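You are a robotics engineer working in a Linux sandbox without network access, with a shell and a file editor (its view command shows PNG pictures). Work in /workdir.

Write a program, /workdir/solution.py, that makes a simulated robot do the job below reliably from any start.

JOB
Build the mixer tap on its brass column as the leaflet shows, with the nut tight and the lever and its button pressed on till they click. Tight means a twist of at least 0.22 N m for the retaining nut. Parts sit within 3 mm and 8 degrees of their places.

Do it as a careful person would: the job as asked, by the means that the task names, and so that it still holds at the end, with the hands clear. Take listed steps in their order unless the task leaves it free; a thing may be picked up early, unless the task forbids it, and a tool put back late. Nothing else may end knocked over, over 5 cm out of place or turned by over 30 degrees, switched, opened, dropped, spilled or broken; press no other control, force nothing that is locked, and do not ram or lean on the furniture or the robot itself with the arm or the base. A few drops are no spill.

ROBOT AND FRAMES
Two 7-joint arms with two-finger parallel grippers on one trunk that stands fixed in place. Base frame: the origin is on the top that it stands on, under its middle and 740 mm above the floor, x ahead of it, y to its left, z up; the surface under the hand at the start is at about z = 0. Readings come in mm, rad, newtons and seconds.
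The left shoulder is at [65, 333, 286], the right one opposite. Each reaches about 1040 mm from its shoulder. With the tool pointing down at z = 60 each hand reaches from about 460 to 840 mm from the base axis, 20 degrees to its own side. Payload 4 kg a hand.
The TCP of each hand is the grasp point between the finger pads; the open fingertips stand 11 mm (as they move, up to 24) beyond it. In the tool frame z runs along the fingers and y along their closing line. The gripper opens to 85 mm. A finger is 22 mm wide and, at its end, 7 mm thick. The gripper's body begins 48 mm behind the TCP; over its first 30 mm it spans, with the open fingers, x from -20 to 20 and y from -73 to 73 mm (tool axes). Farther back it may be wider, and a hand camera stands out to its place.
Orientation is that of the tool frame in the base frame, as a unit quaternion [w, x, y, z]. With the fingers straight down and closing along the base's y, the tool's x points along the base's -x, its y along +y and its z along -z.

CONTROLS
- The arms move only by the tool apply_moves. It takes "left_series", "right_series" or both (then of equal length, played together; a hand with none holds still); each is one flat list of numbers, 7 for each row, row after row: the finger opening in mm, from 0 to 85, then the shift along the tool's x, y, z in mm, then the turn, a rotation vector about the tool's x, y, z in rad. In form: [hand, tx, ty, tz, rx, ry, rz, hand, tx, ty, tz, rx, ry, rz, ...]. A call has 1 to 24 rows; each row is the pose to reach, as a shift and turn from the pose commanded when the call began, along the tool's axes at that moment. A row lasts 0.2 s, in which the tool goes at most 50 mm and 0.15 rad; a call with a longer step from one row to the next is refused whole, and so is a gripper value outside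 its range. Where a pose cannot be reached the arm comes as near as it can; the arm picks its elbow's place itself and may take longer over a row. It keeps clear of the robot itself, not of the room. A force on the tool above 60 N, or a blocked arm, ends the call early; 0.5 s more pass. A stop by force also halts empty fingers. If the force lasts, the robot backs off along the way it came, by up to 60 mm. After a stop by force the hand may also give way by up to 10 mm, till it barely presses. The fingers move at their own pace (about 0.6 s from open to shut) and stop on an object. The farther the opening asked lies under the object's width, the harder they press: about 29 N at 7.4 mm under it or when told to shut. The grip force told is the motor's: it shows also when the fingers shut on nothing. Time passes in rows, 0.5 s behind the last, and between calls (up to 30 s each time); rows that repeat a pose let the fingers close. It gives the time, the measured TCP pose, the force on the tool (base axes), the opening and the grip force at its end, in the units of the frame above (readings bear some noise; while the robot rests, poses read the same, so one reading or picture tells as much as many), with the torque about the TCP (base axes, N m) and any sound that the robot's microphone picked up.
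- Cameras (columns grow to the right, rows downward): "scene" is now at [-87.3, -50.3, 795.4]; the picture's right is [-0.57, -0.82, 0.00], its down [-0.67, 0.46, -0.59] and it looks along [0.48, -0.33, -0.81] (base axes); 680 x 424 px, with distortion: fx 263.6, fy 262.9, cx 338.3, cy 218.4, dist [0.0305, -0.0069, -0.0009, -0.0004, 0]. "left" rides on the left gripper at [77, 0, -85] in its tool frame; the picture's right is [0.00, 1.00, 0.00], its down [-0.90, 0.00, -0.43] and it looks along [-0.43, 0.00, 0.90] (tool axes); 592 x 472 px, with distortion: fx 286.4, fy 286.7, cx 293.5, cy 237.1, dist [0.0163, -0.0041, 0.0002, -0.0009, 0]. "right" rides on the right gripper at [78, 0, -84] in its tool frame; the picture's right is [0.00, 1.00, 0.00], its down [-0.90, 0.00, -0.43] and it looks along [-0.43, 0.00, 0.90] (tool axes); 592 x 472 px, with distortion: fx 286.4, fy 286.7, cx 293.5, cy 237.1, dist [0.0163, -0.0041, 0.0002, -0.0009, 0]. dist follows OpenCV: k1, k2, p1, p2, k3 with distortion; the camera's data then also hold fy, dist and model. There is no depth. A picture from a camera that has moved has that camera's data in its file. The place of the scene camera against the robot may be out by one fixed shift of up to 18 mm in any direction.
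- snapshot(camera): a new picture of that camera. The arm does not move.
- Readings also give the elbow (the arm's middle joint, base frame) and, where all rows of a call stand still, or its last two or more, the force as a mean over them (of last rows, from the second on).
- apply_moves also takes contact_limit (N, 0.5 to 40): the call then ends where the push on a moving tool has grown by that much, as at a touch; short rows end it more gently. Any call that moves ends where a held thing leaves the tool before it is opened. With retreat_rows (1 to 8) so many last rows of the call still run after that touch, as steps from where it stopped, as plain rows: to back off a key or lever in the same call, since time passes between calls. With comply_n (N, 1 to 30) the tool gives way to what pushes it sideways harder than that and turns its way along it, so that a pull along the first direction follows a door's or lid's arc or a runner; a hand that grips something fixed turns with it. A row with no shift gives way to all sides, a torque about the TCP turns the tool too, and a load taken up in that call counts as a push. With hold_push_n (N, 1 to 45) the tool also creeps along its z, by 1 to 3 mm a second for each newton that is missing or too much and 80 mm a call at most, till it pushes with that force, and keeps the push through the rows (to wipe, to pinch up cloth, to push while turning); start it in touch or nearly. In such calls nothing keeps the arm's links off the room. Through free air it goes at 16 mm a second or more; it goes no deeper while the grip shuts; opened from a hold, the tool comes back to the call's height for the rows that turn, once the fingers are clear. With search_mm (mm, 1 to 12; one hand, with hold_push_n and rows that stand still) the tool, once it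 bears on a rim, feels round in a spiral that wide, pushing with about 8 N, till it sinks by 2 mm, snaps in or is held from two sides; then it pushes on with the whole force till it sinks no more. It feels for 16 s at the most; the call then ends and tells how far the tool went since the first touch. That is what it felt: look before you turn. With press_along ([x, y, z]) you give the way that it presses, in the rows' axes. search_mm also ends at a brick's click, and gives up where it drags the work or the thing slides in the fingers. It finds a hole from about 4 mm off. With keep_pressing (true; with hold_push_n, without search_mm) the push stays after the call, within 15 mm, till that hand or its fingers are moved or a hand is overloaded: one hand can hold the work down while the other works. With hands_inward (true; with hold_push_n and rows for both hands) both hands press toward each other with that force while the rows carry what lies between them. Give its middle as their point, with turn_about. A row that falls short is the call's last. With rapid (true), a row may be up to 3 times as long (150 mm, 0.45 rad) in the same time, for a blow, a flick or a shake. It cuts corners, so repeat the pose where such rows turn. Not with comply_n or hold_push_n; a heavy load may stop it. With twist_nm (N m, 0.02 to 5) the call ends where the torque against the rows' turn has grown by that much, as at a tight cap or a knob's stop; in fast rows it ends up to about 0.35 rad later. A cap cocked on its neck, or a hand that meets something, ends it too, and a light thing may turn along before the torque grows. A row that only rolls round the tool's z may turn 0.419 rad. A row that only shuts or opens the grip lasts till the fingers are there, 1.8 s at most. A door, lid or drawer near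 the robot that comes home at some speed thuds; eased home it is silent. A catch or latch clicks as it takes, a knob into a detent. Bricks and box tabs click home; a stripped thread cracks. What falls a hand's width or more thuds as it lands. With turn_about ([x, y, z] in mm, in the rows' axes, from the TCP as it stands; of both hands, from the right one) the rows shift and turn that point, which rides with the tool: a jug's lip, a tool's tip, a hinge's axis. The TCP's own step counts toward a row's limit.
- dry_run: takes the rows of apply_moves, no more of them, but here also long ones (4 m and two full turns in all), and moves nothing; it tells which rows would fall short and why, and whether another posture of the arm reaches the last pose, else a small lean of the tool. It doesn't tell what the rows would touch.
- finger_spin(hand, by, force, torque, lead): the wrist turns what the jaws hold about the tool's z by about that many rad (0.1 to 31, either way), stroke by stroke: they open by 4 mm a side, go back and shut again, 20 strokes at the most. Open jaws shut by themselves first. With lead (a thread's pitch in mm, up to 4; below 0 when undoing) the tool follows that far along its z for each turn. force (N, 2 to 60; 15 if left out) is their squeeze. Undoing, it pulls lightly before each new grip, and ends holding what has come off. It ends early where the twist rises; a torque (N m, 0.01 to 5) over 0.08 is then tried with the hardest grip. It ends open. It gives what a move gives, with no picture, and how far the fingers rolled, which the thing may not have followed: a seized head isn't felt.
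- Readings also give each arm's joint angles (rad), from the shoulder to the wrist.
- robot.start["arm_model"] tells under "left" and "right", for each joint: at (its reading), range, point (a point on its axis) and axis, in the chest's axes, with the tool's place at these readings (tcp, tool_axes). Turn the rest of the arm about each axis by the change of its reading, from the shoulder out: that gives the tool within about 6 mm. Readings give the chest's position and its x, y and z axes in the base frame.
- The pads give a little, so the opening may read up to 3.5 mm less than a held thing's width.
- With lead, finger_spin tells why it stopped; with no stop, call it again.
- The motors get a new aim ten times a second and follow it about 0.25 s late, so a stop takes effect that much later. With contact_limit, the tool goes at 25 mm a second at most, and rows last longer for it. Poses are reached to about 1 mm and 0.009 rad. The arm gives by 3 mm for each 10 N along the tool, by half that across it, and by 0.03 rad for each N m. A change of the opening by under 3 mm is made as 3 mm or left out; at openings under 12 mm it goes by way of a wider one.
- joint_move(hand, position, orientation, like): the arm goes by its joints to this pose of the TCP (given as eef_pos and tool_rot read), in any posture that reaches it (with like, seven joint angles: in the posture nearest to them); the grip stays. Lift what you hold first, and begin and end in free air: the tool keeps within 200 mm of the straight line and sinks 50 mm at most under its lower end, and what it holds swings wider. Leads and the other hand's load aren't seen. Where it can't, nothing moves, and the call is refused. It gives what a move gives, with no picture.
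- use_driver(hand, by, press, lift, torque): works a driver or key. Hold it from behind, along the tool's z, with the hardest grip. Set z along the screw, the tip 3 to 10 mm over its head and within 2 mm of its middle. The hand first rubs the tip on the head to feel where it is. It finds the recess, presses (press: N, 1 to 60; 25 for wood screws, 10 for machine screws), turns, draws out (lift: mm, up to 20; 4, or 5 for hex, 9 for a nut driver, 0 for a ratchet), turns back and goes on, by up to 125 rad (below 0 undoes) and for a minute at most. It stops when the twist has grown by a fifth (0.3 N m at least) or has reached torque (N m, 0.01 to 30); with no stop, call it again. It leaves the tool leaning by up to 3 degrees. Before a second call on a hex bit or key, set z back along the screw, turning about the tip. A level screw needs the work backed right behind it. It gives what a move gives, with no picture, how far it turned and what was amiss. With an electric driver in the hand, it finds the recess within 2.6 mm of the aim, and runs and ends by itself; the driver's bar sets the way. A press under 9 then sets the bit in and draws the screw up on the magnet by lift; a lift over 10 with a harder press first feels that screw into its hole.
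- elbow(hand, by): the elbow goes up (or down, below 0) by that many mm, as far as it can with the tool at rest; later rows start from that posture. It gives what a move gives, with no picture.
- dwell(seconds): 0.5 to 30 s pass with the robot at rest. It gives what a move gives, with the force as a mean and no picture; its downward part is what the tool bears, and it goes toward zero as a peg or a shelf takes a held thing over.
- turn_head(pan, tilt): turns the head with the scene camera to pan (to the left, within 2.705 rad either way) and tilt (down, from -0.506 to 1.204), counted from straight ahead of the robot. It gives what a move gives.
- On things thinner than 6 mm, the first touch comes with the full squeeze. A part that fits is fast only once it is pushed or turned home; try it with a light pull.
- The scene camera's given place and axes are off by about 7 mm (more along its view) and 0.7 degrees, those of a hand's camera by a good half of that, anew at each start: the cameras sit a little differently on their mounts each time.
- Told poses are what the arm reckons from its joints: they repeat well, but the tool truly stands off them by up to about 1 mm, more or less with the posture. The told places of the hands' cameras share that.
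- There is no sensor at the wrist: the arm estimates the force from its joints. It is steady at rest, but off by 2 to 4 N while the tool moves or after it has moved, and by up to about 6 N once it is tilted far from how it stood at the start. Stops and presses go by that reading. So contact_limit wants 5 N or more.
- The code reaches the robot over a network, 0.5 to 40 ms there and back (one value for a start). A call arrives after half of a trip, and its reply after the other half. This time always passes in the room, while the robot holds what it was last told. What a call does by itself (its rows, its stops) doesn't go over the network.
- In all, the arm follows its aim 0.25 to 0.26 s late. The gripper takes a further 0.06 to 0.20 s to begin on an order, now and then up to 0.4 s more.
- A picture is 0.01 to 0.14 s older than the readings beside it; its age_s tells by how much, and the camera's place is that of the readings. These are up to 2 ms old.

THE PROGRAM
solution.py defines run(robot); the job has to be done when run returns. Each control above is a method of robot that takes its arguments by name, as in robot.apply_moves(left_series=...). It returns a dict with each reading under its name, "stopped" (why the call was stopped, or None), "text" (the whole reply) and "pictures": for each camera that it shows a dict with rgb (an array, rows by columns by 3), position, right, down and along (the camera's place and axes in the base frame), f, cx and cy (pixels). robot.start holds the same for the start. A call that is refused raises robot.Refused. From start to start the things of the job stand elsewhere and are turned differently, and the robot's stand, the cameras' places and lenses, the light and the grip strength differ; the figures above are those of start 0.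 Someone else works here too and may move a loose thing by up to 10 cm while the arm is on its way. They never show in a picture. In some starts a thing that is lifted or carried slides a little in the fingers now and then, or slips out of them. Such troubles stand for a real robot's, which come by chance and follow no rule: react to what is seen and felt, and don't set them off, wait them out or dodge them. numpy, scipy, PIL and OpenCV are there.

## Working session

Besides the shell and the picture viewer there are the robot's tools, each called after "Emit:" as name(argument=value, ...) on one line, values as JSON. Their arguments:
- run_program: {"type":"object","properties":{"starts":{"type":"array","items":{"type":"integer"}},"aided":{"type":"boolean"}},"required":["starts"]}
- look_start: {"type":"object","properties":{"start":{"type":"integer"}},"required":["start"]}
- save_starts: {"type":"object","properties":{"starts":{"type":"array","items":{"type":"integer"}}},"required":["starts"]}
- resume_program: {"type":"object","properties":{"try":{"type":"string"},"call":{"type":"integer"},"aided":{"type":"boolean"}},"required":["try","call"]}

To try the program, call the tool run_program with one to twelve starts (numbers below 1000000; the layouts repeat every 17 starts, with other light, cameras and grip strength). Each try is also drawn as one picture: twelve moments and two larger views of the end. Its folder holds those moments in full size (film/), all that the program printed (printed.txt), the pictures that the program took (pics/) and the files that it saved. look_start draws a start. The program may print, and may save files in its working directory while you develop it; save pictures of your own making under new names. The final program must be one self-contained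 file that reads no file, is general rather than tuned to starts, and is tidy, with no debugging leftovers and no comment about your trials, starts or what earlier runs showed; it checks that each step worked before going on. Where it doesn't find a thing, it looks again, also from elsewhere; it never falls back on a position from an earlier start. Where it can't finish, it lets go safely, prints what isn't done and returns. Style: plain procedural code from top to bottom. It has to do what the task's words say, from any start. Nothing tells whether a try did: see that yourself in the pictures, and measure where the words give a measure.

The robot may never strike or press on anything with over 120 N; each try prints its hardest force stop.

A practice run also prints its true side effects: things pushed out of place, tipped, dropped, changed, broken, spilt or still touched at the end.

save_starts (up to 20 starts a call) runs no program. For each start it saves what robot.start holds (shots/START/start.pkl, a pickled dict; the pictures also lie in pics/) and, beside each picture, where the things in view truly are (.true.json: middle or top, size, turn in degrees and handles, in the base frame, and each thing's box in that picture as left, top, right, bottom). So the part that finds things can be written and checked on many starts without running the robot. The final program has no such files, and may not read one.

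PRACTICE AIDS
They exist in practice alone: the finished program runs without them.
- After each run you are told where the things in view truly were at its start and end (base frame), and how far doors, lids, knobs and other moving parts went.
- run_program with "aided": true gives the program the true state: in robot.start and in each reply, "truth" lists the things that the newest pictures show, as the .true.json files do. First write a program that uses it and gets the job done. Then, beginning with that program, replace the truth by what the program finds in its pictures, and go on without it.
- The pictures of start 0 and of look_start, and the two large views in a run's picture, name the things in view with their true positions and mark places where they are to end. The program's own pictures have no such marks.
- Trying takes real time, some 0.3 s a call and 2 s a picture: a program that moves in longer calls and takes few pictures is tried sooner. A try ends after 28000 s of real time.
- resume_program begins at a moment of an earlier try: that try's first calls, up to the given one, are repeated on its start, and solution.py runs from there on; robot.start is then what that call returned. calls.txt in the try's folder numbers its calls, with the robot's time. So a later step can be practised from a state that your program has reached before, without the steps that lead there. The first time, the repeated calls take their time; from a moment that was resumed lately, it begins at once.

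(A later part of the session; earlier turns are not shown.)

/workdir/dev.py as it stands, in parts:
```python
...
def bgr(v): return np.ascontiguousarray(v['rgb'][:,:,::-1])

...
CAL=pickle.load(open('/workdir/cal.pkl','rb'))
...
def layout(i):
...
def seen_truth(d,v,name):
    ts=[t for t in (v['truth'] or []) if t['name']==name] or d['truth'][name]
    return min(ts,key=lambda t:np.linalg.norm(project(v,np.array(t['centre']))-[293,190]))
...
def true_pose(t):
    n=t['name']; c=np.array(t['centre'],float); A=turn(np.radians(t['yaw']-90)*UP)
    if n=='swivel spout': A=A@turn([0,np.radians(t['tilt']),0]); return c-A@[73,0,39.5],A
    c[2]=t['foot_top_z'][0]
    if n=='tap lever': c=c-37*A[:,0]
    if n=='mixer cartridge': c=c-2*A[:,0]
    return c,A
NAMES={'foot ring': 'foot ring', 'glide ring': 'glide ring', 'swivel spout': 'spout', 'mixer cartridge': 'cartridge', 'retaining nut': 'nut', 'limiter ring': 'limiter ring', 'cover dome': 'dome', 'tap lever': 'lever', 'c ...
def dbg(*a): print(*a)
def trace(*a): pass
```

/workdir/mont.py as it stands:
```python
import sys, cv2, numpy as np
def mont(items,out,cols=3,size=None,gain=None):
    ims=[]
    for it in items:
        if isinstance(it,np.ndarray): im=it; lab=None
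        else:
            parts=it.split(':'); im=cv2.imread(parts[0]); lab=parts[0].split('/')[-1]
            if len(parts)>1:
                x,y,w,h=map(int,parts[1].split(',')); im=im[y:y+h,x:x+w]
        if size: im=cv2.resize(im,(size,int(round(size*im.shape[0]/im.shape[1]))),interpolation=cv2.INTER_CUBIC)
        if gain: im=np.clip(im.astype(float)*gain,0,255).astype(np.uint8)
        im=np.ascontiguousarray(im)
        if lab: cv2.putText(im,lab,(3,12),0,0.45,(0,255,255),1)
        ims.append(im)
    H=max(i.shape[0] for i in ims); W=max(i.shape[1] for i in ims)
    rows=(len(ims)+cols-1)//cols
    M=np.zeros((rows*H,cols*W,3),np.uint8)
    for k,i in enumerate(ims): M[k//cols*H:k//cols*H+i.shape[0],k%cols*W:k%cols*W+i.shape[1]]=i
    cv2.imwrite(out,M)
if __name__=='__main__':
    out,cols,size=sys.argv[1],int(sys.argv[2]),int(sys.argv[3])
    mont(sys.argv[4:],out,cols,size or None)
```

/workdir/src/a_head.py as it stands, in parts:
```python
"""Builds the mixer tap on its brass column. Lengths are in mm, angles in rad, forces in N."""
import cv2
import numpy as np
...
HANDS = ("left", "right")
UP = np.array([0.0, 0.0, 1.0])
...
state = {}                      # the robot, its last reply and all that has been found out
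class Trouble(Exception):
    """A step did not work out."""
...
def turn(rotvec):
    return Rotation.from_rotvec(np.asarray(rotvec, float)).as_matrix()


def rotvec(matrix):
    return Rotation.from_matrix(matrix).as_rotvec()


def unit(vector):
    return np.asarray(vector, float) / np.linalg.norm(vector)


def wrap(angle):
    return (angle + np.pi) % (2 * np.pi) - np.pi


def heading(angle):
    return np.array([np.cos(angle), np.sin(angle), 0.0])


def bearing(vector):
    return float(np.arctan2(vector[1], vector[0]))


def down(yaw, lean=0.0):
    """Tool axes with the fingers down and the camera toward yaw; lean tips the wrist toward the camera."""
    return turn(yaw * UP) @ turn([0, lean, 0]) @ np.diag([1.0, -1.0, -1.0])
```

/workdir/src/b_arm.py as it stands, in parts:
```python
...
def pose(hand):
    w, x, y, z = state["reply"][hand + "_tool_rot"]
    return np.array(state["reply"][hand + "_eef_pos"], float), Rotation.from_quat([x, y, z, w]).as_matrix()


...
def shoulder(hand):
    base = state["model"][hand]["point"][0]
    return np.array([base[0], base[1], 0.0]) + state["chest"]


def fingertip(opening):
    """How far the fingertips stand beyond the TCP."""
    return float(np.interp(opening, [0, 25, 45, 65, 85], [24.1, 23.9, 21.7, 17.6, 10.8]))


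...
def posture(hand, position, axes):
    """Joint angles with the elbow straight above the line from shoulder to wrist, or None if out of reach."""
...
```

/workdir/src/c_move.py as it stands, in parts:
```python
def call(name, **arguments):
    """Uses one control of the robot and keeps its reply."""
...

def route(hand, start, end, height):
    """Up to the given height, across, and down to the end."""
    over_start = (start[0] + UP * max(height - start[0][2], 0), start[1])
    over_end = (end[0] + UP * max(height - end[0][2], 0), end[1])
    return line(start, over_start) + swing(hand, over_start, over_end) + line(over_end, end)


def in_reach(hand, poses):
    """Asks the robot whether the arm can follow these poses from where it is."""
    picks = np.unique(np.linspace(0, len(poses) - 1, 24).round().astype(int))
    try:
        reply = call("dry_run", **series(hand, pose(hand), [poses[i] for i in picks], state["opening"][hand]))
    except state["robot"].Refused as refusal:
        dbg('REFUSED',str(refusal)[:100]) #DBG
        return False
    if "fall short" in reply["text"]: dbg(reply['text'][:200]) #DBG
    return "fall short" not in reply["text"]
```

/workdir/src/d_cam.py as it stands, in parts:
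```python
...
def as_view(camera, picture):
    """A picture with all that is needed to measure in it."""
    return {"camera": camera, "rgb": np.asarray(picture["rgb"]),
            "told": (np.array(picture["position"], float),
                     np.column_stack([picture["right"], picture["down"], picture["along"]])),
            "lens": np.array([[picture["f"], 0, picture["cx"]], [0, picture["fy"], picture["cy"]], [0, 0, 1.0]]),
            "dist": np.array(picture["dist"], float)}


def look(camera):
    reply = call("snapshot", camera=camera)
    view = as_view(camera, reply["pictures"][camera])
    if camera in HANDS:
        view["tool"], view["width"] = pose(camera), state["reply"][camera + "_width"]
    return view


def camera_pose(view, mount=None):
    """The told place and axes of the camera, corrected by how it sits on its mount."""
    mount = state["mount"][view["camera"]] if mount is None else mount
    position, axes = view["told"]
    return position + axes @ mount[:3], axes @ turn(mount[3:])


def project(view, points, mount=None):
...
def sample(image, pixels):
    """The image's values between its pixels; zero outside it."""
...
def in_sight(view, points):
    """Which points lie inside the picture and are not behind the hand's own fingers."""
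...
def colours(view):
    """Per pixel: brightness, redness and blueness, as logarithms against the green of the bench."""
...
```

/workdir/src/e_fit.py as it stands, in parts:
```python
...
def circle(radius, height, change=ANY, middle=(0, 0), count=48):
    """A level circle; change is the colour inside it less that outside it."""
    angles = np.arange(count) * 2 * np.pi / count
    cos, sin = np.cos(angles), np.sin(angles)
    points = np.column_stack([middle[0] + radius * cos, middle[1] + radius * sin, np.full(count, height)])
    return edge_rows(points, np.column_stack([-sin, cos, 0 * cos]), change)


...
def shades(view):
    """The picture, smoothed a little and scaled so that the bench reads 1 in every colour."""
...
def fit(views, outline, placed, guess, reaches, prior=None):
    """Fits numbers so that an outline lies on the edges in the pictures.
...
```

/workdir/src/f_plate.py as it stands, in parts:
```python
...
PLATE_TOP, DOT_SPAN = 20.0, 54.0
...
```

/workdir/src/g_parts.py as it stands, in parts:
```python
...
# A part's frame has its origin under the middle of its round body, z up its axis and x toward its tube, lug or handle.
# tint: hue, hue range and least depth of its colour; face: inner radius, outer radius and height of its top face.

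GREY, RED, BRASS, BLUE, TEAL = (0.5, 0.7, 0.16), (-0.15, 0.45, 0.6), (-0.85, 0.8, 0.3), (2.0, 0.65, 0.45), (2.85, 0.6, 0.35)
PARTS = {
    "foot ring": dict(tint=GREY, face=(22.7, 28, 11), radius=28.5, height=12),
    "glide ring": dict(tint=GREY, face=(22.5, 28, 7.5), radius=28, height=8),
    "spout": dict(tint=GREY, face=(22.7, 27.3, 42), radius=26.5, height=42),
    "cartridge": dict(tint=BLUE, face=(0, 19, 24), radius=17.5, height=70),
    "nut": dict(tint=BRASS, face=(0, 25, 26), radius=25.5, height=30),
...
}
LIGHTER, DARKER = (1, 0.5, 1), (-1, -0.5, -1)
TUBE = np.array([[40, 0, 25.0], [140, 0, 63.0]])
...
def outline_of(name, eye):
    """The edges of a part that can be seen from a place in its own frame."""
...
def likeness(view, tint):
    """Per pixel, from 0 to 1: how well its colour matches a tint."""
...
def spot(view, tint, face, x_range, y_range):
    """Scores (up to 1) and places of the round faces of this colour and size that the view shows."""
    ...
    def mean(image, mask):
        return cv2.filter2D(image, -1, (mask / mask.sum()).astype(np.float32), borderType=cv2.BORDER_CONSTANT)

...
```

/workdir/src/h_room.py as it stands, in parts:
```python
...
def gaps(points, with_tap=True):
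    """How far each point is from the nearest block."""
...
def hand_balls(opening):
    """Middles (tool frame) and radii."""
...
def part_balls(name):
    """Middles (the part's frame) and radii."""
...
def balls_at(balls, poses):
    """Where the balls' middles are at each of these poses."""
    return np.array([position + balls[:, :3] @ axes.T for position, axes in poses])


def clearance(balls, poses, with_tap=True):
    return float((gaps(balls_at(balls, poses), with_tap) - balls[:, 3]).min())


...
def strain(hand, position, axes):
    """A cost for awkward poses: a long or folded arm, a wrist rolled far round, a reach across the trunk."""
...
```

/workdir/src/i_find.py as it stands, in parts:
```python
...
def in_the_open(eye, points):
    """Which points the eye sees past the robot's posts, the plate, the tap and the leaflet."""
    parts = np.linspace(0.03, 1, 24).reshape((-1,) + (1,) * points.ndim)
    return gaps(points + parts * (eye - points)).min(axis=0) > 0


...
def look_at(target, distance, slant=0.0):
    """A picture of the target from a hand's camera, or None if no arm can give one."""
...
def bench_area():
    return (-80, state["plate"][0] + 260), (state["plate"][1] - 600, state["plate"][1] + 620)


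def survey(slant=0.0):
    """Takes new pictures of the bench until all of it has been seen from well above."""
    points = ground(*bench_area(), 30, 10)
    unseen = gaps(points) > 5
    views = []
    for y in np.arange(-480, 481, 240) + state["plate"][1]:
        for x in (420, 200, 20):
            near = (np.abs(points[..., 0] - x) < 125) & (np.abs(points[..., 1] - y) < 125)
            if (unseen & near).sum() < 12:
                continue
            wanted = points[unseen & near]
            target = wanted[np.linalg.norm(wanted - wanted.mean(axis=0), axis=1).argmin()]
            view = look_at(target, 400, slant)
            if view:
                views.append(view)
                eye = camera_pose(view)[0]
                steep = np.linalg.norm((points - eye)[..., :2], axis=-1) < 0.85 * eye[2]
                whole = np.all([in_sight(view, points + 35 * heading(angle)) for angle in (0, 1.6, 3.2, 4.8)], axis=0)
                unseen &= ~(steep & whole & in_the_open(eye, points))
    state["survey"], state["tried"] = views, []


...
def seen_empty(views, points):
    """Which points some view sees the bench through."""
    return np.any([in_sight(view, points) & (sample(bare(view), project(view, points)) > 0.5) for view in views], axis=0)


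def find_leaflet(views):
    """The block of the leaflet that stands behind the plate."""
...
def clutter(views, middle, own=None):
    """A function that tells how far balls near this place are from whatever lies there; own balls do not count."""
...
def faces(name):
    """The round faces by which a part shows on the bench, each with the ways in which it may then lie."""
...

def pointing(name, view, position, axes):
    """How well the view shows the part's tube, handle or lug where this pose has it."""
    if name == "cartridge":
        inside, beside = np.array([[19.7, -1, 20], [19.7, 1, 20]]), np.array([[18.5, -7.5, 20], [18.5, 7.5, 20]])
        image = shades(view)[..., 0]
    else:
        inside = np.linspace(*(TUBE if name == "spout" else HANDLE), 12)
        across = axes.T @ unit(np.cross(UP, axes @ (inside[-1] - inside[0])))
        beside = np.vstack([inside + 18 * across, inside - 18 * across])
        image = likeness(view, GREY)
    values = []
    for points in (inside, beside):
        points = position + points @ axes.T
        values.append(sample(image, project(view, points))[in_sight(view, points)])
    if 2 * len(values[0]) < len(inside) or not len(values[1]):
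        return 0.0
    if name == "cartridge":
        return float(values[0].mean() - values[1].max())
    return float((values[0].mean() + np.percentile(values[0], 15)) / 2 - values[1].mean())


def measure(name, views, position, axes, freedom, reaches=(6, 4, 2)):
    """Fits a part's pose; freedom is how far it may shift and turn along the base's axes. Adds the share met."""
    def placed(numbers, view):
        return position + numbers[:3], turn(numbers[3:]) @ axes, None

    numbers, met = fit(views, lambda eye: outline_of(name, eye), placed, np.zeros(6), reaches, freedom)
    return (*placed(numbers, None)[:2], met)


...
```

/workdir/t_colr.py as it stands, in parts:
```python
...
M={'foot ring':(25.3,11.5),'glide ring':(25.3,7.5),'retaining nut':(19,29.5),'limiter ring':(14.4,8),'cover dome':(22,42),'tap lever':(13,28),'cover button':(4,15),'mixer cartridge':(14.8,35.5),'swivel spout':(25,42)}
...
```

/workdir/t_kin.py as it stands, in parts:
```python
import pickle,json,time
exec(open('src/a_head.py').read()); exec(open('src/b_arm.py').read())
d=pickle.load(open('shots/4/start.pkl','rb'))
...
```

View /workdir/v/a.png

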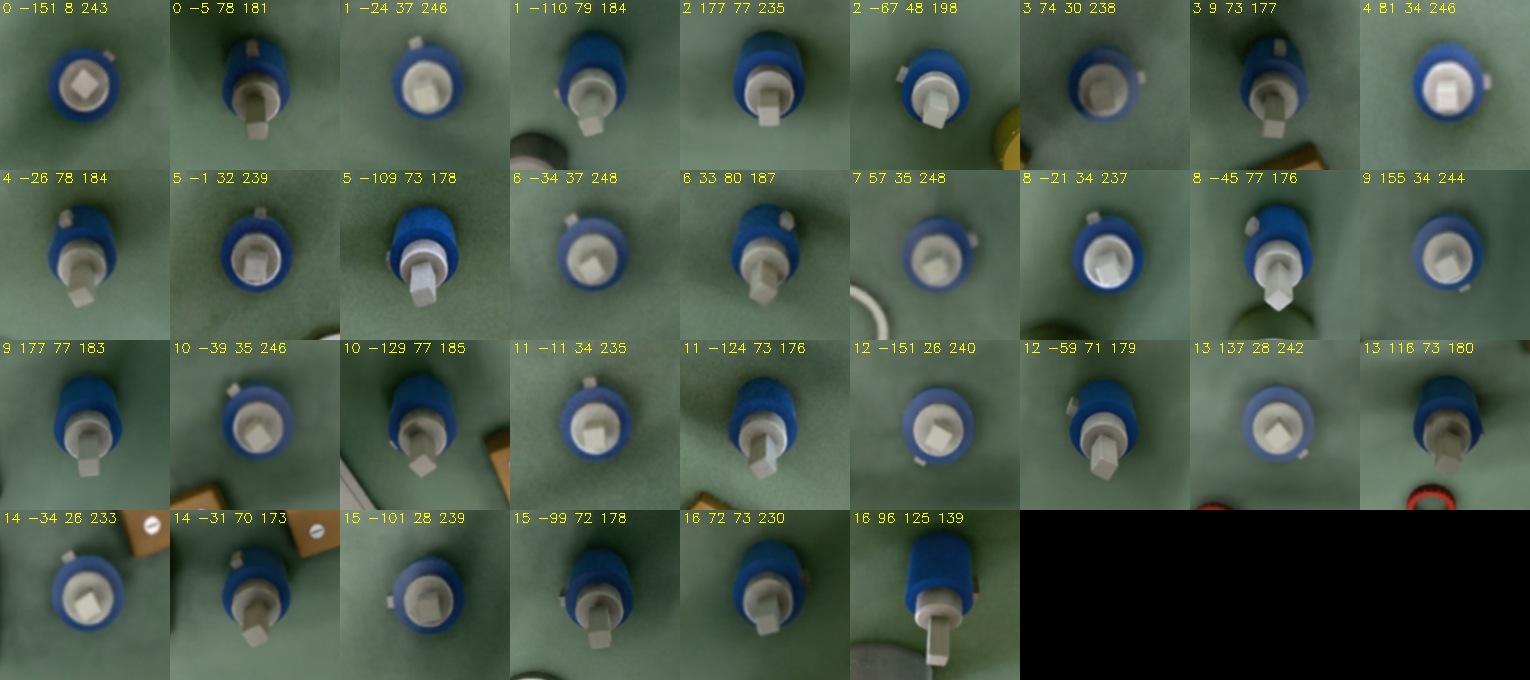

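```bash
cd /workdir && python3 - <<'P'
s=open('src/i_find.py').read()
old=s[s.index('def measure(name'):]
new='''def measure(name, views, position, axes, freedom, reaches=(6, 4, 2), frame=np.eye(3)):
    """Fits a part's pose; freedom is how far it may shift and turn along the frame's axes. Adds the share met."""
    def placed(numbers, view):
        return position + frame @ numbers[:3], turn(frame @ numbers[3:]) @ axes, None

    numbers, met = fit(views, lambda eye: outline_of(name, eye), placed, np.zeros(6), reaches, freedom)
    return (*placed(numbers, None)[:2], met)


def lying_freedom(name):
    if name == "spout":
        return [30, 30, 2, 0.02, 0.02, 0.3]
    return [30, 30, 0.1, 1e-4, 1e-4, 0.3 if name in KEYED else 1e-4]


def sightings(name, view, x_range, y_range):
    """Score, position and axes for each place in this view that looks like the part."""
    found = []
    for face, lies in faces(name):
        for score, place in spot(view, PARTS[name]["tint"], face, x_range, y_range):
            if gaps(place + (PLATE_TOP + 12) * UP) < 8 or not in_the_open(camera_pose(view)[0], place + 45 * UP):
                continue
            poses = [(place + shift, axes) for shift, axes in lies]
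            if name == "cartridge":
                place = measure(name, [view], *poses[0], lying_freedom(name), (5, 3))[0]
            if name in KEYED:
                poses = [(place + turn(yaw * UP) @ shift, turn(yaw * UP) @ axes)
                         for shift, axes in lies for yaw in np.arange(120) * np.pi / 60]
                marks = [pointing(name, view, *each) for each in poses]
                state['dbg_marks']=marks #DBG
                score, poses = np.sqrt(score * max(max(marks), 0.05)), [poses[int(np.argmax(marks))]]
            position, axes, met = measure(name, [view], *poses[0], lying_freedom(name), (5, 3, 2))
            found.append((score * met, position, axes))
    return sorted(found, key=lambda each: -each[0])
'''
s=s.replace(old,new)
open('src/i_find.py','w').write(s)
s=open('src/g_parts.py').read()
s=s.replace('LIGHTER, DARKER =','KEYED = ("spout", "cartridge", "lever")\nLIGHTER, DARKER =')
open('src/g_parts.py','w').write(s)
P
cat > t_close.py <<'P'
exec(open('dev.py').read())
for name,n in NAMES.items():
    if len(sys.argv)>1 and n not in sys.argv[1:]: continue
    T=[];F=[];E=[];Y=[];M=[]
    for i in range(17):
        d=layout(i)
        for v in [v for v in d['log'] if v['tag']==name][::2]:
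            if v['camera'] not in CAL[i]: continue
            t=seen_truth(d,v,name); p,A=true_pose(t)
            S=sightings(n,v,(p[0]-150,p[0]+150),(p[1]-150,p[1]+150))
            alltrue=[t for t in v['truth'] if t['name']==name]+d['truth'][name]
            hit=lambda s:min(np.hypot(*(s[1]-true_pose(t)[0])[:2]) for t in alltrue)<(12 if i or n!='spout' else 45)
            h=[s for s in S if np.hypot(*(s[1]-p)[:2])<(12 if i or n!='spout' else 45)]
            T.append(h[0][0] if h else 0); F.append(max([s[0] for s in S if not hit(s)],default=0))
            if h: E.append(np.hypot(*(h[0][1]-p)[:2])); Y.append(np.degrees(wrap(bearing(h[0][2][:,0])-bearing(A[:,0]))))
            if n=='cartridge':
                m=np.array(state['dbg_marks']); k=m.argmax(); M.append((round(m[k],2),round(np.roll(m,-k)[10:-10].max(),2)))
    print(n,'\n true',np.round(T,2),'\n false',np.sort(F)[-6:].round(2),'\n err',np.sort(E)[-6:].round(1))
    if n in KEYED: print(' yaw',np.round(Y),M)
P
python3 t_close.py
```

```text
foot ring 
 true [0.79 0.7  0.66 0.42 0.75 0.71 0.63 0.72 0.76 0.84 0.79 0.75 0.79 0.74 0.74 0.58 0.69] 
 false [0.   0.1  0.25 0.28 0.69 0.84] 
 err [1.6 1.7 1.8 2.  2.4 2.4]
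glide ring 
 true [0.94 0.73 0.84 0.88 0.79 0.93 0.   0.83 0.95 0.98 0.88 0.9  0.91 0.98 0.77 0.94 0.   0.85 0.   0.81 0.   0.96 0.87 0.94 0.97 0.99 0.89 0.94 0.   0.97 0.75 0.88 0.83 0.88] 
 false [0.   0.   0.   0.39 0.4  0.46] 
 err [1.7 1.8 1.9 2.1 2.3 2.7]
spout 
 true [0.17 0.26 0.48 0.56 0.59 0.35 0.43 0.57 0.49 0.48 0.78 0.39 0.63 0.37 0.62 0.54 0.46 0.   0.64 0.45 0.84 0.63 0.55 0.49 0.65 0.64 0.55 0.52 0.81 0.55 0.67 0.36 0.58 0.  ] 
 false [0.08 0.09 0.09 0.1  0.12 0.21] 
 err [ 3.2  3.3  3.3  3.8 36.7 37. ]
 yaw [25. 31.  1.  1. -1. -0. -1.  5.  4.  1.  1. -0.  0.  1. -0. -0. -0.  0. -0. -0.  1.  0.  0. -3. -0. -3.  0. -0. -4.  1. -3.  3.] []
cartridge 
 true [0.39 0.45 0.23 0.29 0.51 0.38 0.42 0.33 0.45 0.11 0.   0.43 0.12 0.15 0.52 0.3  0.15] 
 false [0. 0. 0. 0. 0. 0.] 
 err [1.6 1.6 1.7 1.9 2.1 2.4]
 yaw [  1.   2.   0.  -3.  -1.   1.   3.  -3.   1. -96.   1.  -0.  -2.   1.   3.   2.] [(np.float64(0.43), np.float64(0.04)), (np.float64(0.73), np.float64(0.04)), (np.float64(0.3), np.float64(0.09)), (np.float64(0.03), np.float64(0.02)), (np.float64(0.76), np.float64(0.06)), (np.float64(0.5), np.float64(0.06)), (np.float64(0.75), np.float64(0.04)), (np.float64(0.54), np.float64(0.04)), (np.float64(0.69), np.float64(0.05)), (np.float64(0.03), np.float64(0.03)), (np.float64(0.03), np.float64(0.03)), (np.float64(0.74), np.float64(0.05)), (np.float64(0.06), np.float64(0.06)), (np.float64(0.2), np.float64(0.05)), (np.float64(0.79), np.float64(0.02)), (np.float64(0.5), np.float64(0.12)), (np.float64(0.14), np.float64(0.12))]
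nut 
 true [0.78 0.74 0.76 0.68 0.53 0.   0.8  0.81 0.77 0.65 0.72 0.77 0.68 0.84 0.7  0.83 0.79] 
 false [0.03 0.03 0.03 0.04 0.04 0.74] 
 err [1.8 1.9 1.9 2.  2.  2.6]
limiter ring 
 true [0.9  0.78 0.   0.83 0.77 0.88 0.26 0.95 0.83 0.   0.98 0.   0.97 0.95 0.92 0.95 0.9 ] 
 false [0.   0.   0.   0.   0.   0.02] 
 err [1.3 1.3 1.6 1.6 1.9 2.3]
dome 
 true [0.9  0.71 0.94 0.36 0.84 0.83 0.66 0.79 0.75 0.   0.92 0.71 0.83 0.82 0.79 0.86 0.76] 
 false [0.21 0.21 0.43 0.43 0.46 0.76] 
 err [1.9 1.9 2.1 2.1 2.4 2.9]
lever 
 true [0.66 0.58 0.   0.3  0.75 0.44 0.56 0.38 0.78 0.   0.52 0.65 0.7  0.   0.69 0.55 0.67] 
 false [0.06 0.07 0.08 0.12 0.12 0.19] 
 err [1.5 1.6 1.6 1.6 2.  2.2]
 yaw [ 1.  1. -0. -0. -7. -0. -8. -0. -0. -0. -1.  1.  1. -0.] []
button 
 true [0.94 0.9  0.95 0.61 0.81 0.88 0.93 0.92 0.98 0.   0.92 0.96 0.95 0.77 0.66 0.94 0.99] 
 false [0.   0.02 0.08 0.11 0.12 0.14] 
 err [2.  2.2 2.3 2.3 2.3 2.8]
```

```bash
cd /workdir && python3 - <<'P'
s=open('src/i_find.py').read()
old=s[s.index('def pointing(name'):s.index('def measure(name')]
new='''def pointing(name, view, position, axes):
    """How well the view shows the part's tube, handle or lug where this pose has it."""
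    if name == "cartridge":
        points = np.array([[radius * heading(angle) + 19 * UP for angle in (-0.05, 0.05, -0.36, 0.36)]
                           for radius in (19.5, 20.5, 21.5, 22.5)])
        red = sample(shades(view)[..., 0], project(view, position + points @ axes.T))
        return float(2 * np.log((red[:, :2].mean(axis=1) + 0.2) / (red[:, 2:].max(axis=1) + 0.2)).max())
    inside = np.linspace(*(TUBE if name == "spout" else HANDLE), 12)
    across = axes.T @ unit(np.cross(UP, axes @ (inside[-1] - inside[0])))
    values = []
    for points in (inside, np.vstack([inside + 18 * across, inside - 18 * across])):
        points = position + points @ axes.T
        values.append(sample(likeness(view, GREY), project(view, points))[in_sight(view, points)])
    if len(values[0]) < 6 or not len(values[1]):
        return 0.0
    return float((values[0].mean() + np.percentile(values[0], 15)) / 2 - values[1].mean())


'''
s=s.replace(old,new)
open('src/i_find.py','w').write(s)
P
sed -i 's/M.append((round(m\[k\],2),round(np.roll(m,-k)\[10:-10\].max(),2)))/M.append(f"{m[k]:.2f}\/{np.roll(m,-k)[10:-10].max():.2f}")/' t_close.py
python3 t_close.py cartridge
python3 - <<'P'
exec(open('dev.py').read())
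ims=[]
for name,n in NAMES.items():
    for i in range(17):
        d=layout(i)
        for v in [v for v in d['log'] if v['tag']==name][::2]:
            if v['camera'] not in CAL[i]: continue
            t=seen_truth(d,v,name); p,A=true_pose(t)
            S=sightings(n,v,(p[0]-150,p[0]+150),(p[1]-150,p[1]+150))
            h=[s for s in S if np.hypot(*(s[1]-p)[:2])<(12 if i or n!='spout' else 45)]
            if not h or h[0][0]<0.31 and n!='cartridge':
                im=cv2.resize(bgr(v),None,fx=.5,fy=.5); cv2.circle(im,tuple((project(v,p+UP*10)/2).astype(int)),22,(255,0,255),1); cv2.putText(im,f"{i} {n} {h[0][0] if h else 0:.2f}",(2,12),0,0.45,(0,255,255),1); ims.append(im)
mont(ims,'v/a.png',5,296)
P
```

```text
cartridge 
 true [0.66 0.57 0.43 0.37 0.63 0.63 0.54 0.49 0.65 0.51 0.   0.6  0.47 0.34 0.67 0.42 0.34] 
 false [0. 0. 0. 0. 0. 0.] 
 err [1.6 1.6 1.7 1.9 2.1 2.4]
 yaw [ 1.  2. -1. -3. -1.  1.  3. -3.  1. -2.  1.  0. -2.  1.  3.  2.] ['1.24/0.18', '1.20/0.19', '1.04/0.41', '0.07/0.04', '1.15/0.13', '1.38/0.23', '1.26/0.12', '1.14/0.13', '1.45/0.51', '0.96/0.15', '0.96/0.15', '1.44/0.16', '0.98/0.12', '0.97/0.14', '1.28/0.17', '0.94/0.27', '0.76/0.64']
```

View /workdir/v/a.png

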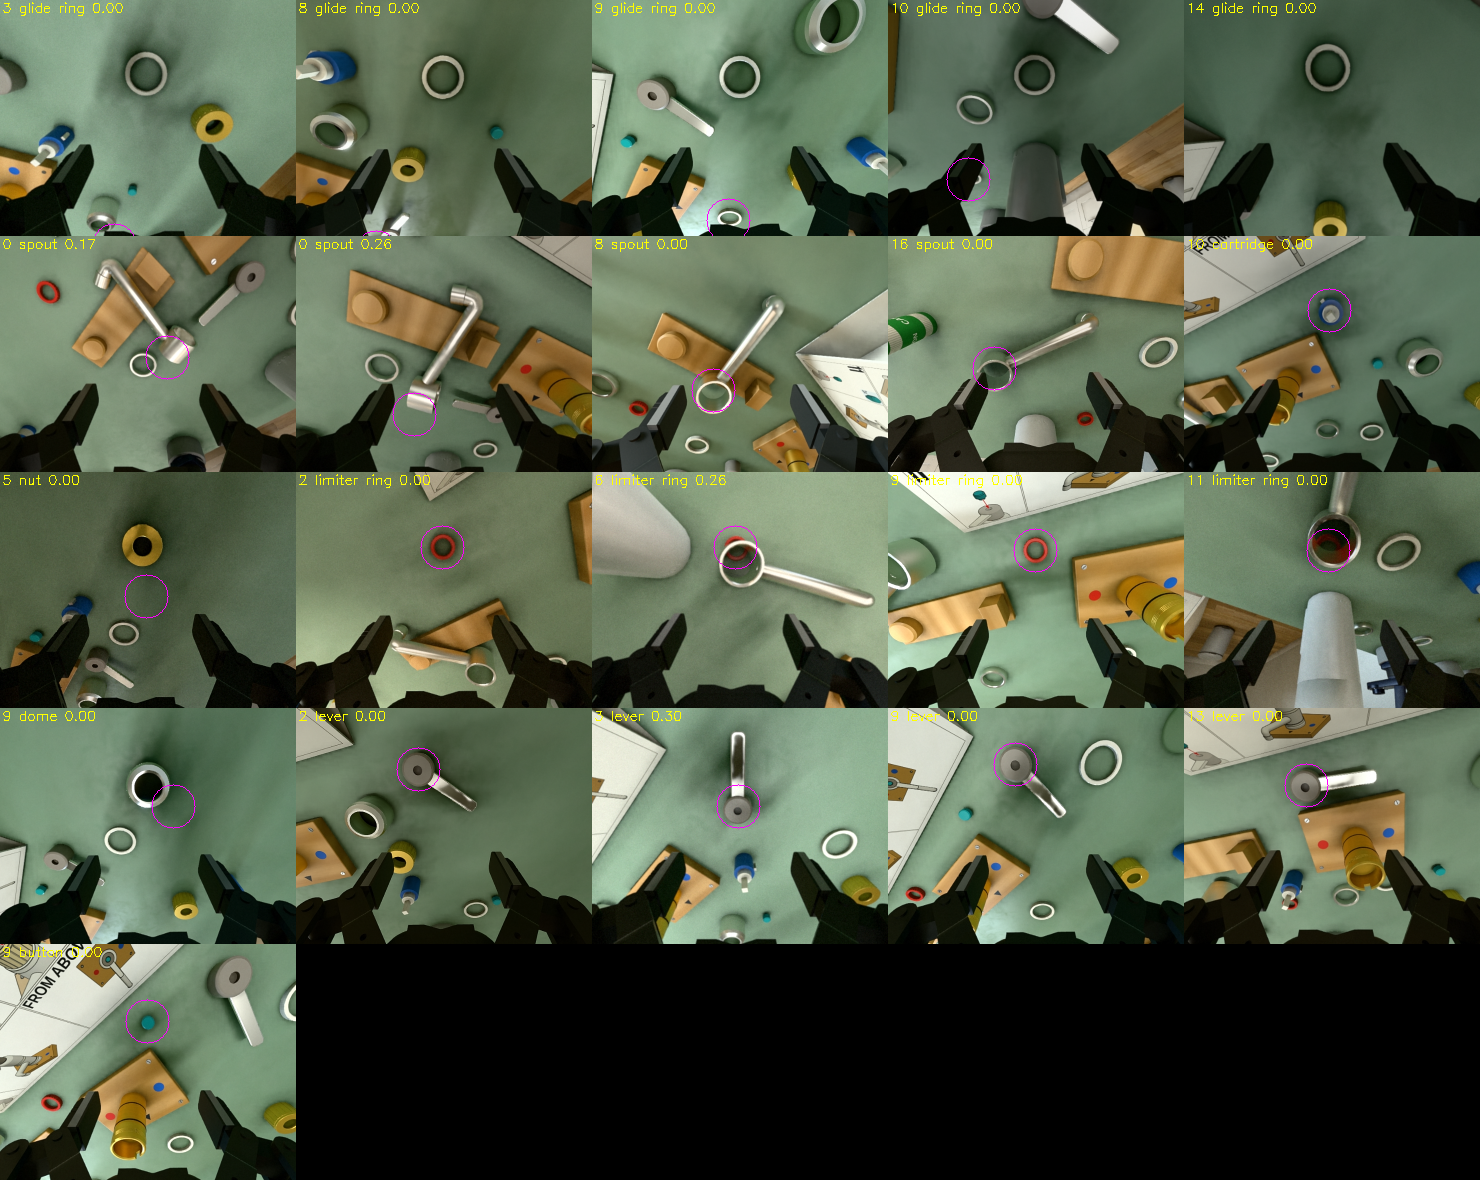

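```bash
cd /workdir && python3 - <<'P'
import re
def sub(f,a,b):
    s=open(f).read(); assert a in s,(f,a); open(f,'w').write(s.replace(a,b))
sub('src/a_head.py','''def down(yaw''','''def compose(outer, inner):
    """A pose (position and axes) given within another one."""
    return outer[0] + outer[1] @ inner[0], outer[1] @ inner[1]


def inverse(frame):
    return -frame[1].T @ frame[0], frame[1].T


def raised(frame, height):
    return frame[0] + height * UP, frame[1]


def down(yaw''')
s=open('src/c_move.py').read(); s=s[:s.index('def route(')]+s[s.index('def in_reach('):]; open('src/c_move.py','w').write(s)
sub('src/d_cam.py','''    return {"camera": camera, "rgb": np.asarray(picture["rgb"]),
''','''    view = {"camera": camera, "rgb": np.asarray(picture["rgb"]),
''')
sub('src/d_cam.py','''            "dist": np.array(picture["dist"], float)}
''','''            "dist": np.array(picture["dist"], float)}
    if camera in HANDS:
        view["tool"], view["width"] = pose(camera), state["reply"][camera + "_width"]
    note(view) #DBG
    return view
''')
sub('src/d_cam.py','''    reply = call("snapshot", camera=camera)
    view = as_view(camera, reply["pictures"][camera])
    if camera in HANDS:
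        view["tool"], view["width"] = pose(camera), state["reply"][camera + "_width"]
    return view
''','''    return as_view(camera, call("snapshot", camera=camera)["pictures"][camera])
''')
sub('src/g_parts.py','''# tint: hue, hue range and least depth of its colour; face: inner radius, outer radius and height of its top face.
''','''# tint: hue, hue range and least depth of its colour; face: inner radius, outer radius and height of its top face;
# grip: its width between the fingers, and how high over its underside the fingertips stay.
''')
for n,g in (("foot ring","57, 1.5"),("glide ring","56, 1.5"),("spout","21, None"),("cartridge","9, 49"),("nut","51, 8"),("limiter ring","33, 1.5"),("dome","58, 12"),("lever","42, 6"),("button","18, 5")):
    s=open('src/g_parts.py').read()
    s,k=re.subn(r'(    "%s": dict\(.*height=\d+)\)'%n,r'\1, grip=(%s))'%g,s); assert k==1
    open('src/g_parts.py','w').write(s)
sub('src/i_find.py','''    state["survey"], state["tried"] = views, []''','''    state["views"], state["tried"] = views, []''')
sub('dev.py','def trace(*a): pass','def trace(*a): pass\ndef note(*a): pass\ndef tag(*a): pass')
P
cat >> src/i_find.py <<'P'


def leads(name):
    """Where the pictures so far show the part, the likeliest first; not where it has gone or was sought in vain."""
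    found = []
    for index, view in enumerate(state["views"]):
        if name not in view:
            view[name] = sightings(name, view, *bench_area())
        for score, position, axes in view[name]:
            inner, outer, height = PARTS[name]["face"]
            face = position + circle((inner + outer) / 2, height)[:, :3] @ axes.T
            gone = np.mean(seen_empty(state["views"][index:], face)) > 0.6
            if score > 0.1 and not gone and not was_tried(name, position):
                found.append((score, position, axes))
    return sorted(found, key=lambda each: -each[0])


def was_tried(name, position):
    return any(other == name and np.hypot(*(position - place)[:2]) < 25 for other, place in state["tried"])


def inspect(name, position, axes):
    """Looks straight down at a place. Gives the pose of the part that lies there and the view, or None."""
    for _ in range(3):
        target = position + axes @ [45, 0, 0] if name == "spout" else position
        view = look_at(target * [1, 1, 0], 310 if name == "spout" else 210)
        if view is None:
            return None
        tag('inspect', name) #DBG
        state["views"].append(view)
        found = sightings(name, view, *[(middle - 160, middle + 160) for middle in position[:2]])
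        found = [each for each in found if each[0] > 0.15 and not was_tried(name, each[1])]
        dbg(' inspect', name, np.round(position), [(round(s, 2), np.round(p)) for s, p, _ in found]) #DBG
        if not found:
            return None
        _, place, axes = max(found, key=lambda each: each[0] - np.linalg.norm(each[1] - position) / 400)
        if np.hypot(*(place - position)[:2]) < 20:
            return (place, axes), view
        position = place
    return None


def locate(name):
    """The pose of a loose part and a view of it; the bench is looked over anew if need be."""
    for slant in (0.0, 0.5, None):
        for _ in range(5):
            known = leads(name)
            if not known:
                break
            found = inspect(name, *known[0][1:])
            if found:
                return found
            state["tried"].append((name, known[0][1]))
        if slant is not None:
            survey(slant)
    raise Trouble("the %s was not found" % name)


def footness(views, position):
    """Above zero for the tall, shiny foot ring and below it for a flat, matt glide ring."""
    rims = np.vstack([circle(22.6, 9.3, DARKER), circle(28, 9.3, LIGHTER)])
    middle, _ = fit(views, lambda eye: rims, lambda numbers, view: (numbers, np.eye(3), None), position, (6, 3, 2))
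    toward = bearing(camera_pose(views[-1])[0] - middle)
    wall = [middle - 22.6 * heading(toward + angle) + 5.3 * UP for angle in np.linspace(-0.7, 0.7, 15)]
    redness = np.median(sample(colours(views[-1]), project(views[-1], wall))[:, 1])
    shine = sample(colours(views[0]), project(views[0], middle + circle(25.3, 9.3)[:, :3]))[:, 0].std()
    dbg(' footness', round(middle[2] + 9.3, 2), round(redness, 3), round(shine, 3)) #DBG
    return float(np.clip([(middle[2] - 0.35) / 1.0, (0.015 - redness) / 0.05, (shine - 0.1) / 0.05], -1.5, 1.5).sum())
P
cat > src/j_grasp.py <<'P'


# ---------------------------------------------------------------- choosing a grip

def grips(name):
    """Tool poses in the part's frame that hold it well, each with a cost."""
    width, low = PARTS[name]["grip"]
    found = []
    if name == "spout":
        along = unit(TUBE[1] - TUBE[0])
        for far, roll, lean, yaw in product((20, 35, 50, 65), np.arange(-0.8, 0.81, 0.2), (-0.2, 0, 0.2, 0.4, 0.6), (np.pi, 0)):
            axes = turn(along * roll) @ turn([0, -lean, 0]) @ down(yaw)
            position = TUBE[0] + along * far - axes[:, 2] * (fingertip(width) - 13)
            found.append((abs(far - 25) / 25 + 4 * (yaw == 0), (position, axes)))
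        return found
    yaws = {"cartridge": np.arange(4) * np.pi / 2,
            "lever": np.add.outer([0, np.pi], np.arange(-0.5, 0.6, 0.25)).ravel()}.get(name, np.arange(24) * np.pi / 12)
    for yaw, lean in product(yaws, np.arange(-0.7, 0.71, 0.1)):
        axes, aside = down(yaw, lean), np.clip(15 * lean, -6, 6)
        tips = UP * (low + (11 - abs(aside)) * abs(np.sin(lean))) - axes[:, 0] * aside
        found.append((abs(np.sin(yaw)) * (name == "lever"), (tips - axes[:, 2] * fingertip(width), axes)))
    return found


def approach_opening(name):
    return PARTS[name]["grip"][0] + 16.0


def upright_way(tool, height):
    return [raised(tool, part * height) for part in (0, 0.2, 0.5, 1)]


def way_cost(hand, way, balls, with_tap):
    """What it costs for the tool to come straight down along these poses: for strain, tilt and nearness."""
    cost = strain(hand, *way[0]) + 0.5 * min(strain(hand, *way[-1]), 20) + 4 * np.arccos(np.clip(-way[0][1][2, 2], -1, 1))
    if not np.isfinite(cost) or (balls_at(balls, way[:1])[0, :, 2] - balls[:, 3]).min() < 0:
        return np.inf
    room = clearance(balls, way, with_tap)
    return cost + max(14 - room, 0) / 3 if room > 1 else np.inf


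def can_follow(hand, way):
    angles = [posture(hand, *tool) for tool in (way[0], way[-1])]
    return all(each is not None and abs(each[6]) < 2.9 for each in angles)


def choose_grip(name, lying, goals, rise):
    """The cheapest hand, grip and goal, or None. The part is to come down to one of its goals from rise over it."""
    own = part_balls(name)
    own[:, :3] = balls_at(own, [lying])[0]
    gap = clutter(state["views"], lying[0], own)
    balls = hand_balls(approach_opening(name))
    options = []
    for hand, (cost, grip) in product(goals, grips(name)):
        way = upright_way(compose(lying, grip), 130)
        cost += way_cost(hand, way, balls, True)
        if np.isfinite(cost):
            room = gap(balls_at(balls, way), balls[:, 3]).min(axis=0)
            cost += np.clip(8 - room, 0, 20).sum() / 25 + np.clip(8 - room.min(), 0, 12) / 3
            cost += sum(6 for other, tool in state["bad grips"] if other == hand and alike(tool, way[0]))
            options.append((cost, hand, grip, way))
    best = (np.inf, None)
    for cost, hand, grip, way in sorted(options, key=lambda option: option[0]):
        if cost > best[0]:
            break
        ways = [(upright_way(compose(goal, grip), rise), goal) for goal in goals[hand]]
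        ends = [(cost + way_cost(hand, end, balls, False), end, goal) for end, goal in ways]
        for total, end, goal in sorted(ends, key=lambda each: each[0])[:3]:
            if total < best[0] and can_follow(hand, way) and can_follow(hand, end):
                best = (total, (hand, grip, goal))
    state['dbg_cost'] = best[0] #DBG
    return best[1]


def alike(one, other):
    return np.linalg.norm(one[0] - other[0]) < 12 and np.linalg.norm(rotvec(one[1].T @ other[1])) < 0.45


def seats(name, height):
    """For each hand, the poses that the part may have on the column."""
    yaws = [0] if name in KEYED else np.arange(16) * np.pi / 8
    return {hand: [(column + height * UP, turn(yaw * UP) @ state["front"]) for yaw in yaws]
            for hand, column in state["column"].items()}
P
sed -i 's/^import cv2$/from itertools import product\n\nimport cv2/' src/a_head.py
cat > t_plan.py <<'P'
exec(open('dev.py').read())
ST=(("foot ring",0,98,52),("glide ring",0,98,52),("swivel spout",0,98,40),("glide ring",1,98,82),("mixer cartridge",0,98,82),("retaining nut",0,152,95.5),("limiter ring",0,152,121),("cover dome",0,152,90),("tap lever",0,152,137.4),("cover button",0,165,160))
for i in map(int,sys.argv[1:]) if sys.argv[1:] else range(17):
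    d=layout(i); t0=time.time()
    state['column']={h:c for h,c in state['column'].items() if np.hypot(*(c-shoulder(h))[:2])<620}
    state['views']=[v for v in d['log'] if v['camera'] in CAL[i]]; state['leaflet']=find_leaflet([v for v in state['views'] if v['tag'] in('cal','survey')]); state['bad grips']=[]
    out=f"{i} "
    for name,k,entry,seat in ST:
        n=NAMES[name]; ly=true_pose(d['truth'][name][k]); state['top']=entry
        if i==0 and n=='spout':
            v=[v for v in d['log'] if v['tag']==name][2]; ly=sightings(n,v,*bench_area())[0][1:]
        r=choose_grip(n,ly,seats(n,seat),entry-seat+14); state['built'].append(n)
        out+=f"{n[:4]} "+(f"{r[0][0]} {state['dbg_cost']:.1f} l{np.arccos(-(ly[1]@r[1][1])[2,2]):.1f}" if r else 'NONE')+' | '
    print(out,f"{time.time()-t0:.0f}s",flush=True)
P
(python3 t_plan.py 0 1 2 3 4 5 6 7 8 > /tmp/a & python3 t_plan.py 9 10 11 12 13 14 15 16 > /tmp/b; wait); cat /tmp/a /tmp/b
```

```text
0 foot r 0.2 l0.0 | glid r 4.5 l0.5 | spou r 10.9 l0.8 | glid r 2.1 l0.2 | cart r 3.4 l0.0 | nut r 0.0 l0.0 | limi r 0.1 l0.0 | dome r 0.0 l0.0 | leve r 13.3 l0.3 | butt r 0.0 l0.0 |  6s
1 foot r 3.4 l0.0 | glid l 5.6 l0.6 | spou l 3.6 l0.3 | glid r 1.2 l0.0 | cart r 2.5 l0.1 | nut l 0.1 l0.0 | limi l 17.7 l0.6 | dome l 0.2 l0.0 | leve l 1.4 lnan | butt l 0.1 l0.0 |  7s
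2 foot r 1.7 l0.2 | glid r 0.8 l0.0 | spou l 14.5 l0.0 | glid r 4.0 l0.5 | cart r 1.7 l0.2 | nut r 0.3 l0.0 | limi r 2.2 l0.0 | dome r 0.0 l0.0 | leve r 0.8 l0.0 | butt r 2.4 l0.3 |  7s
3 foot r 0.1 l0.0 | glid r 5.1 l0.6 | spou r 10.2 l0.2 | glid r 0.1 l0.0 | cart r 0.3 l0.0 | nut r 0.3 lnan | limi r 1.0 l0.1 | dome r 10.5 l0.6 | leve r 1.1 l0.0 | butt r 0.9 l0.1 |  5s
4 foot r 2.4 l0.2 | glid l 0.4 lnan | spou l 2.9 l0.1 | glid r 0.2 l0.0 | cart r 2.5 l0.1 | nut r 3.7 l0.3 | limi r 2.4 l0.0 | dome r 0.0 l0.0 | leve r 3.2 l0.1 | butt r 0.0 l0.0 |  7s
5 foot r 3.3 l0.4 | glid r 0.2 l0.0 | spou r 3.2 l0.0 | glid r 0.1 l0.0 | cart r 0.6 l0.0 | nut r 0.0 l0.0 | limi r 3.5 l0.4 | dome r 9.4 l0.4 | leve r 0.6 lnan | butt r 0.2 lnan |  5s
6 foot l 0.8 l0.0 | glid r 6.7 l0.0 | spou l 6.1 l0.5 | glid r 0.8 l0.0 | cart l 0.7 l0.0 | nut r 0.7 lnan | limi l 12.1 l0.7 | dome l 1.3 l0.1 | leve l 3.6 l0.0 | butt l 0.6 l0.0 |  7s
7 foot l 1.6 l0.2 | glid l 0.1 l0.0 | spou l 5.0 l0.4 | glid r 1.2 lnan | cart l 0.3 l0.0 | nut r 4.3 l0.1 | limi l 2.4 l0.3 | dome r 0.7 l0.0 | leve r 1.3 l0.0 | butt l 2.0 lnan |  7s
8 foot r 0.1 l0.0 | glid r 3.0 l0.3 | spou r 7.1 l0.2 | glid r 0.2 l0.0 | cart r 0.7 l0.0 | nut r 1.2 l0.0 | limi r 0.3 l0.0 | dome r 0.0 l0.0 | leve r 7.7 l0.6 | butt r 0.2 lnan |  5s
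9 foot r 3.2 l0.4 | glid r 0.8 l0.0 | spou r 5.8 l0.4 | glid r 0.7 l0.0 | cart r 1.2 l0.1 | nut r 0.1 l0.0 | limi r 0.5 l0.0 | dome r 2.1 l0.0 | leve r 0.8 l0.0 | butt r 0.5 l0.0 |  5s
10 foot r 3.2 l0.4 | glid r 3.2 l0.3 | spou r 13.7 l0.3 | glid r 2.7 l0.3 | cart r 0.6 lnan | nut r 0.2 l0.0 | limi r 0.6 l0.0 | dome r 0.0 l0.0 | leve r 0.5 l0.0 | butt r 0.0 l0.0 |  5s
11 foot r 11.3 l0.0 | glid l 3.3 l0.4 | spou l 5.6 l0.4 | glid l 2.5 l0.1 | cart l 1.2 l0.0 | nut l 3.0 l0.1 | limi l 8.0 l0.4 | dome r 1.7 l0.1 | leve r 1.3 l0.0 | butt r 0.7 l0.0 |  7s
12 foot l 2.7 l0.2 | glid l 3.9 l0.4 | spou r 1.8 l0.0 | glid l 2.1 l0.0 | cart r 0.3 lnan | nut r 0.3 l0.0 | limi r 2.4 l0.0 | dome r 0.3 l0.0 | leve r 2.3 l0.1 | butt l 4.7 l0.1 |  7s
13 foot r 2.7 l0.3 | glid r 0.4 l0.0 | spou r 2.2 l0.0 | glid r 1.1 l0.1 | cart r 0.7 l0.0 | nut r 0.2 l0.0 | limi r 2.4 l0.3 | dome r 0.1 l0.0 | leve r 11.1 l0.0 | butt r 0.0 l0.0 |  5s
14 foot r 0.9 l0.1 | glid r 4.2 l0.5 | spou r 1.5 l0.2 | glid r 5.2 l0.2 | cart r 2.8 l0.0 | nut r 1.3 l0.0 | limi NONE | dome r 0.1 l0.0 | leve r 5.6 l0.5 | butt r 0.0 l0.0 |  5s
15 foot r 2.6 l0.3 | glid r 3.1 l0.3 | spou r 2.4 l0.0 | glid r 0.1 l0.0 | cart r 0.4 l0.0 | nut r 0.0 l0.0 | limi r 1.5 l0.1 | dome r 0.1 l0.0 | leve NONE | butt r 0.3 lnan |  5s
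16 foot r 0.3 l0.0 | glid l 0.4 l0.0 | spou l 3.2 l0.3 | glid r 1.7 l0.1 | cart r 3.8 l0.4 | nut r 0.2 lnan | limi r 2.8 lnan | dome r 4.0 l0.4 | leve r 0.3 l0.0 | butt r 0.0 l0.0 |  7s/workdir/src/i_find.py:110: RuntimeWarning: overflow encountered in multiply
  room = np.array([3 * cv2.distanceTransform(1 - layer.astype(np.uint8), cv2.DIST_L2, 5) for layer in filled])
/workdir/t_plan.py:13: RuntimeWarning: invalid value encountered in arccos
  out+=f"{n[:4]} "+(f"{r[0][0]} {state['dbg_cost']:.1f} l{np.arccos(-(ly[1]@r[1][1])[2,2]):.1f}" if r else 'NONE')+' | '
/workdir/src/i_find.py:110: RuntimeWarning: overflow encountered in multiply
  room = np.array([3 * cv2.distanceTransform(1 - layer.astype(np.uint8), cv2.DIST_L2, 5) for layer in filled])
/workdir/t_plan.py:13: RuntimeWarning: invalid value encountered in arccos
  out+=f"{n[:4]} "+(f"{r[0][0]} {state['dbg_cost']:.1f} l{np.arccos(-(ly[1]@r[1][1])[2,2]):.1f}" if r else 'NONE')+' | '
```

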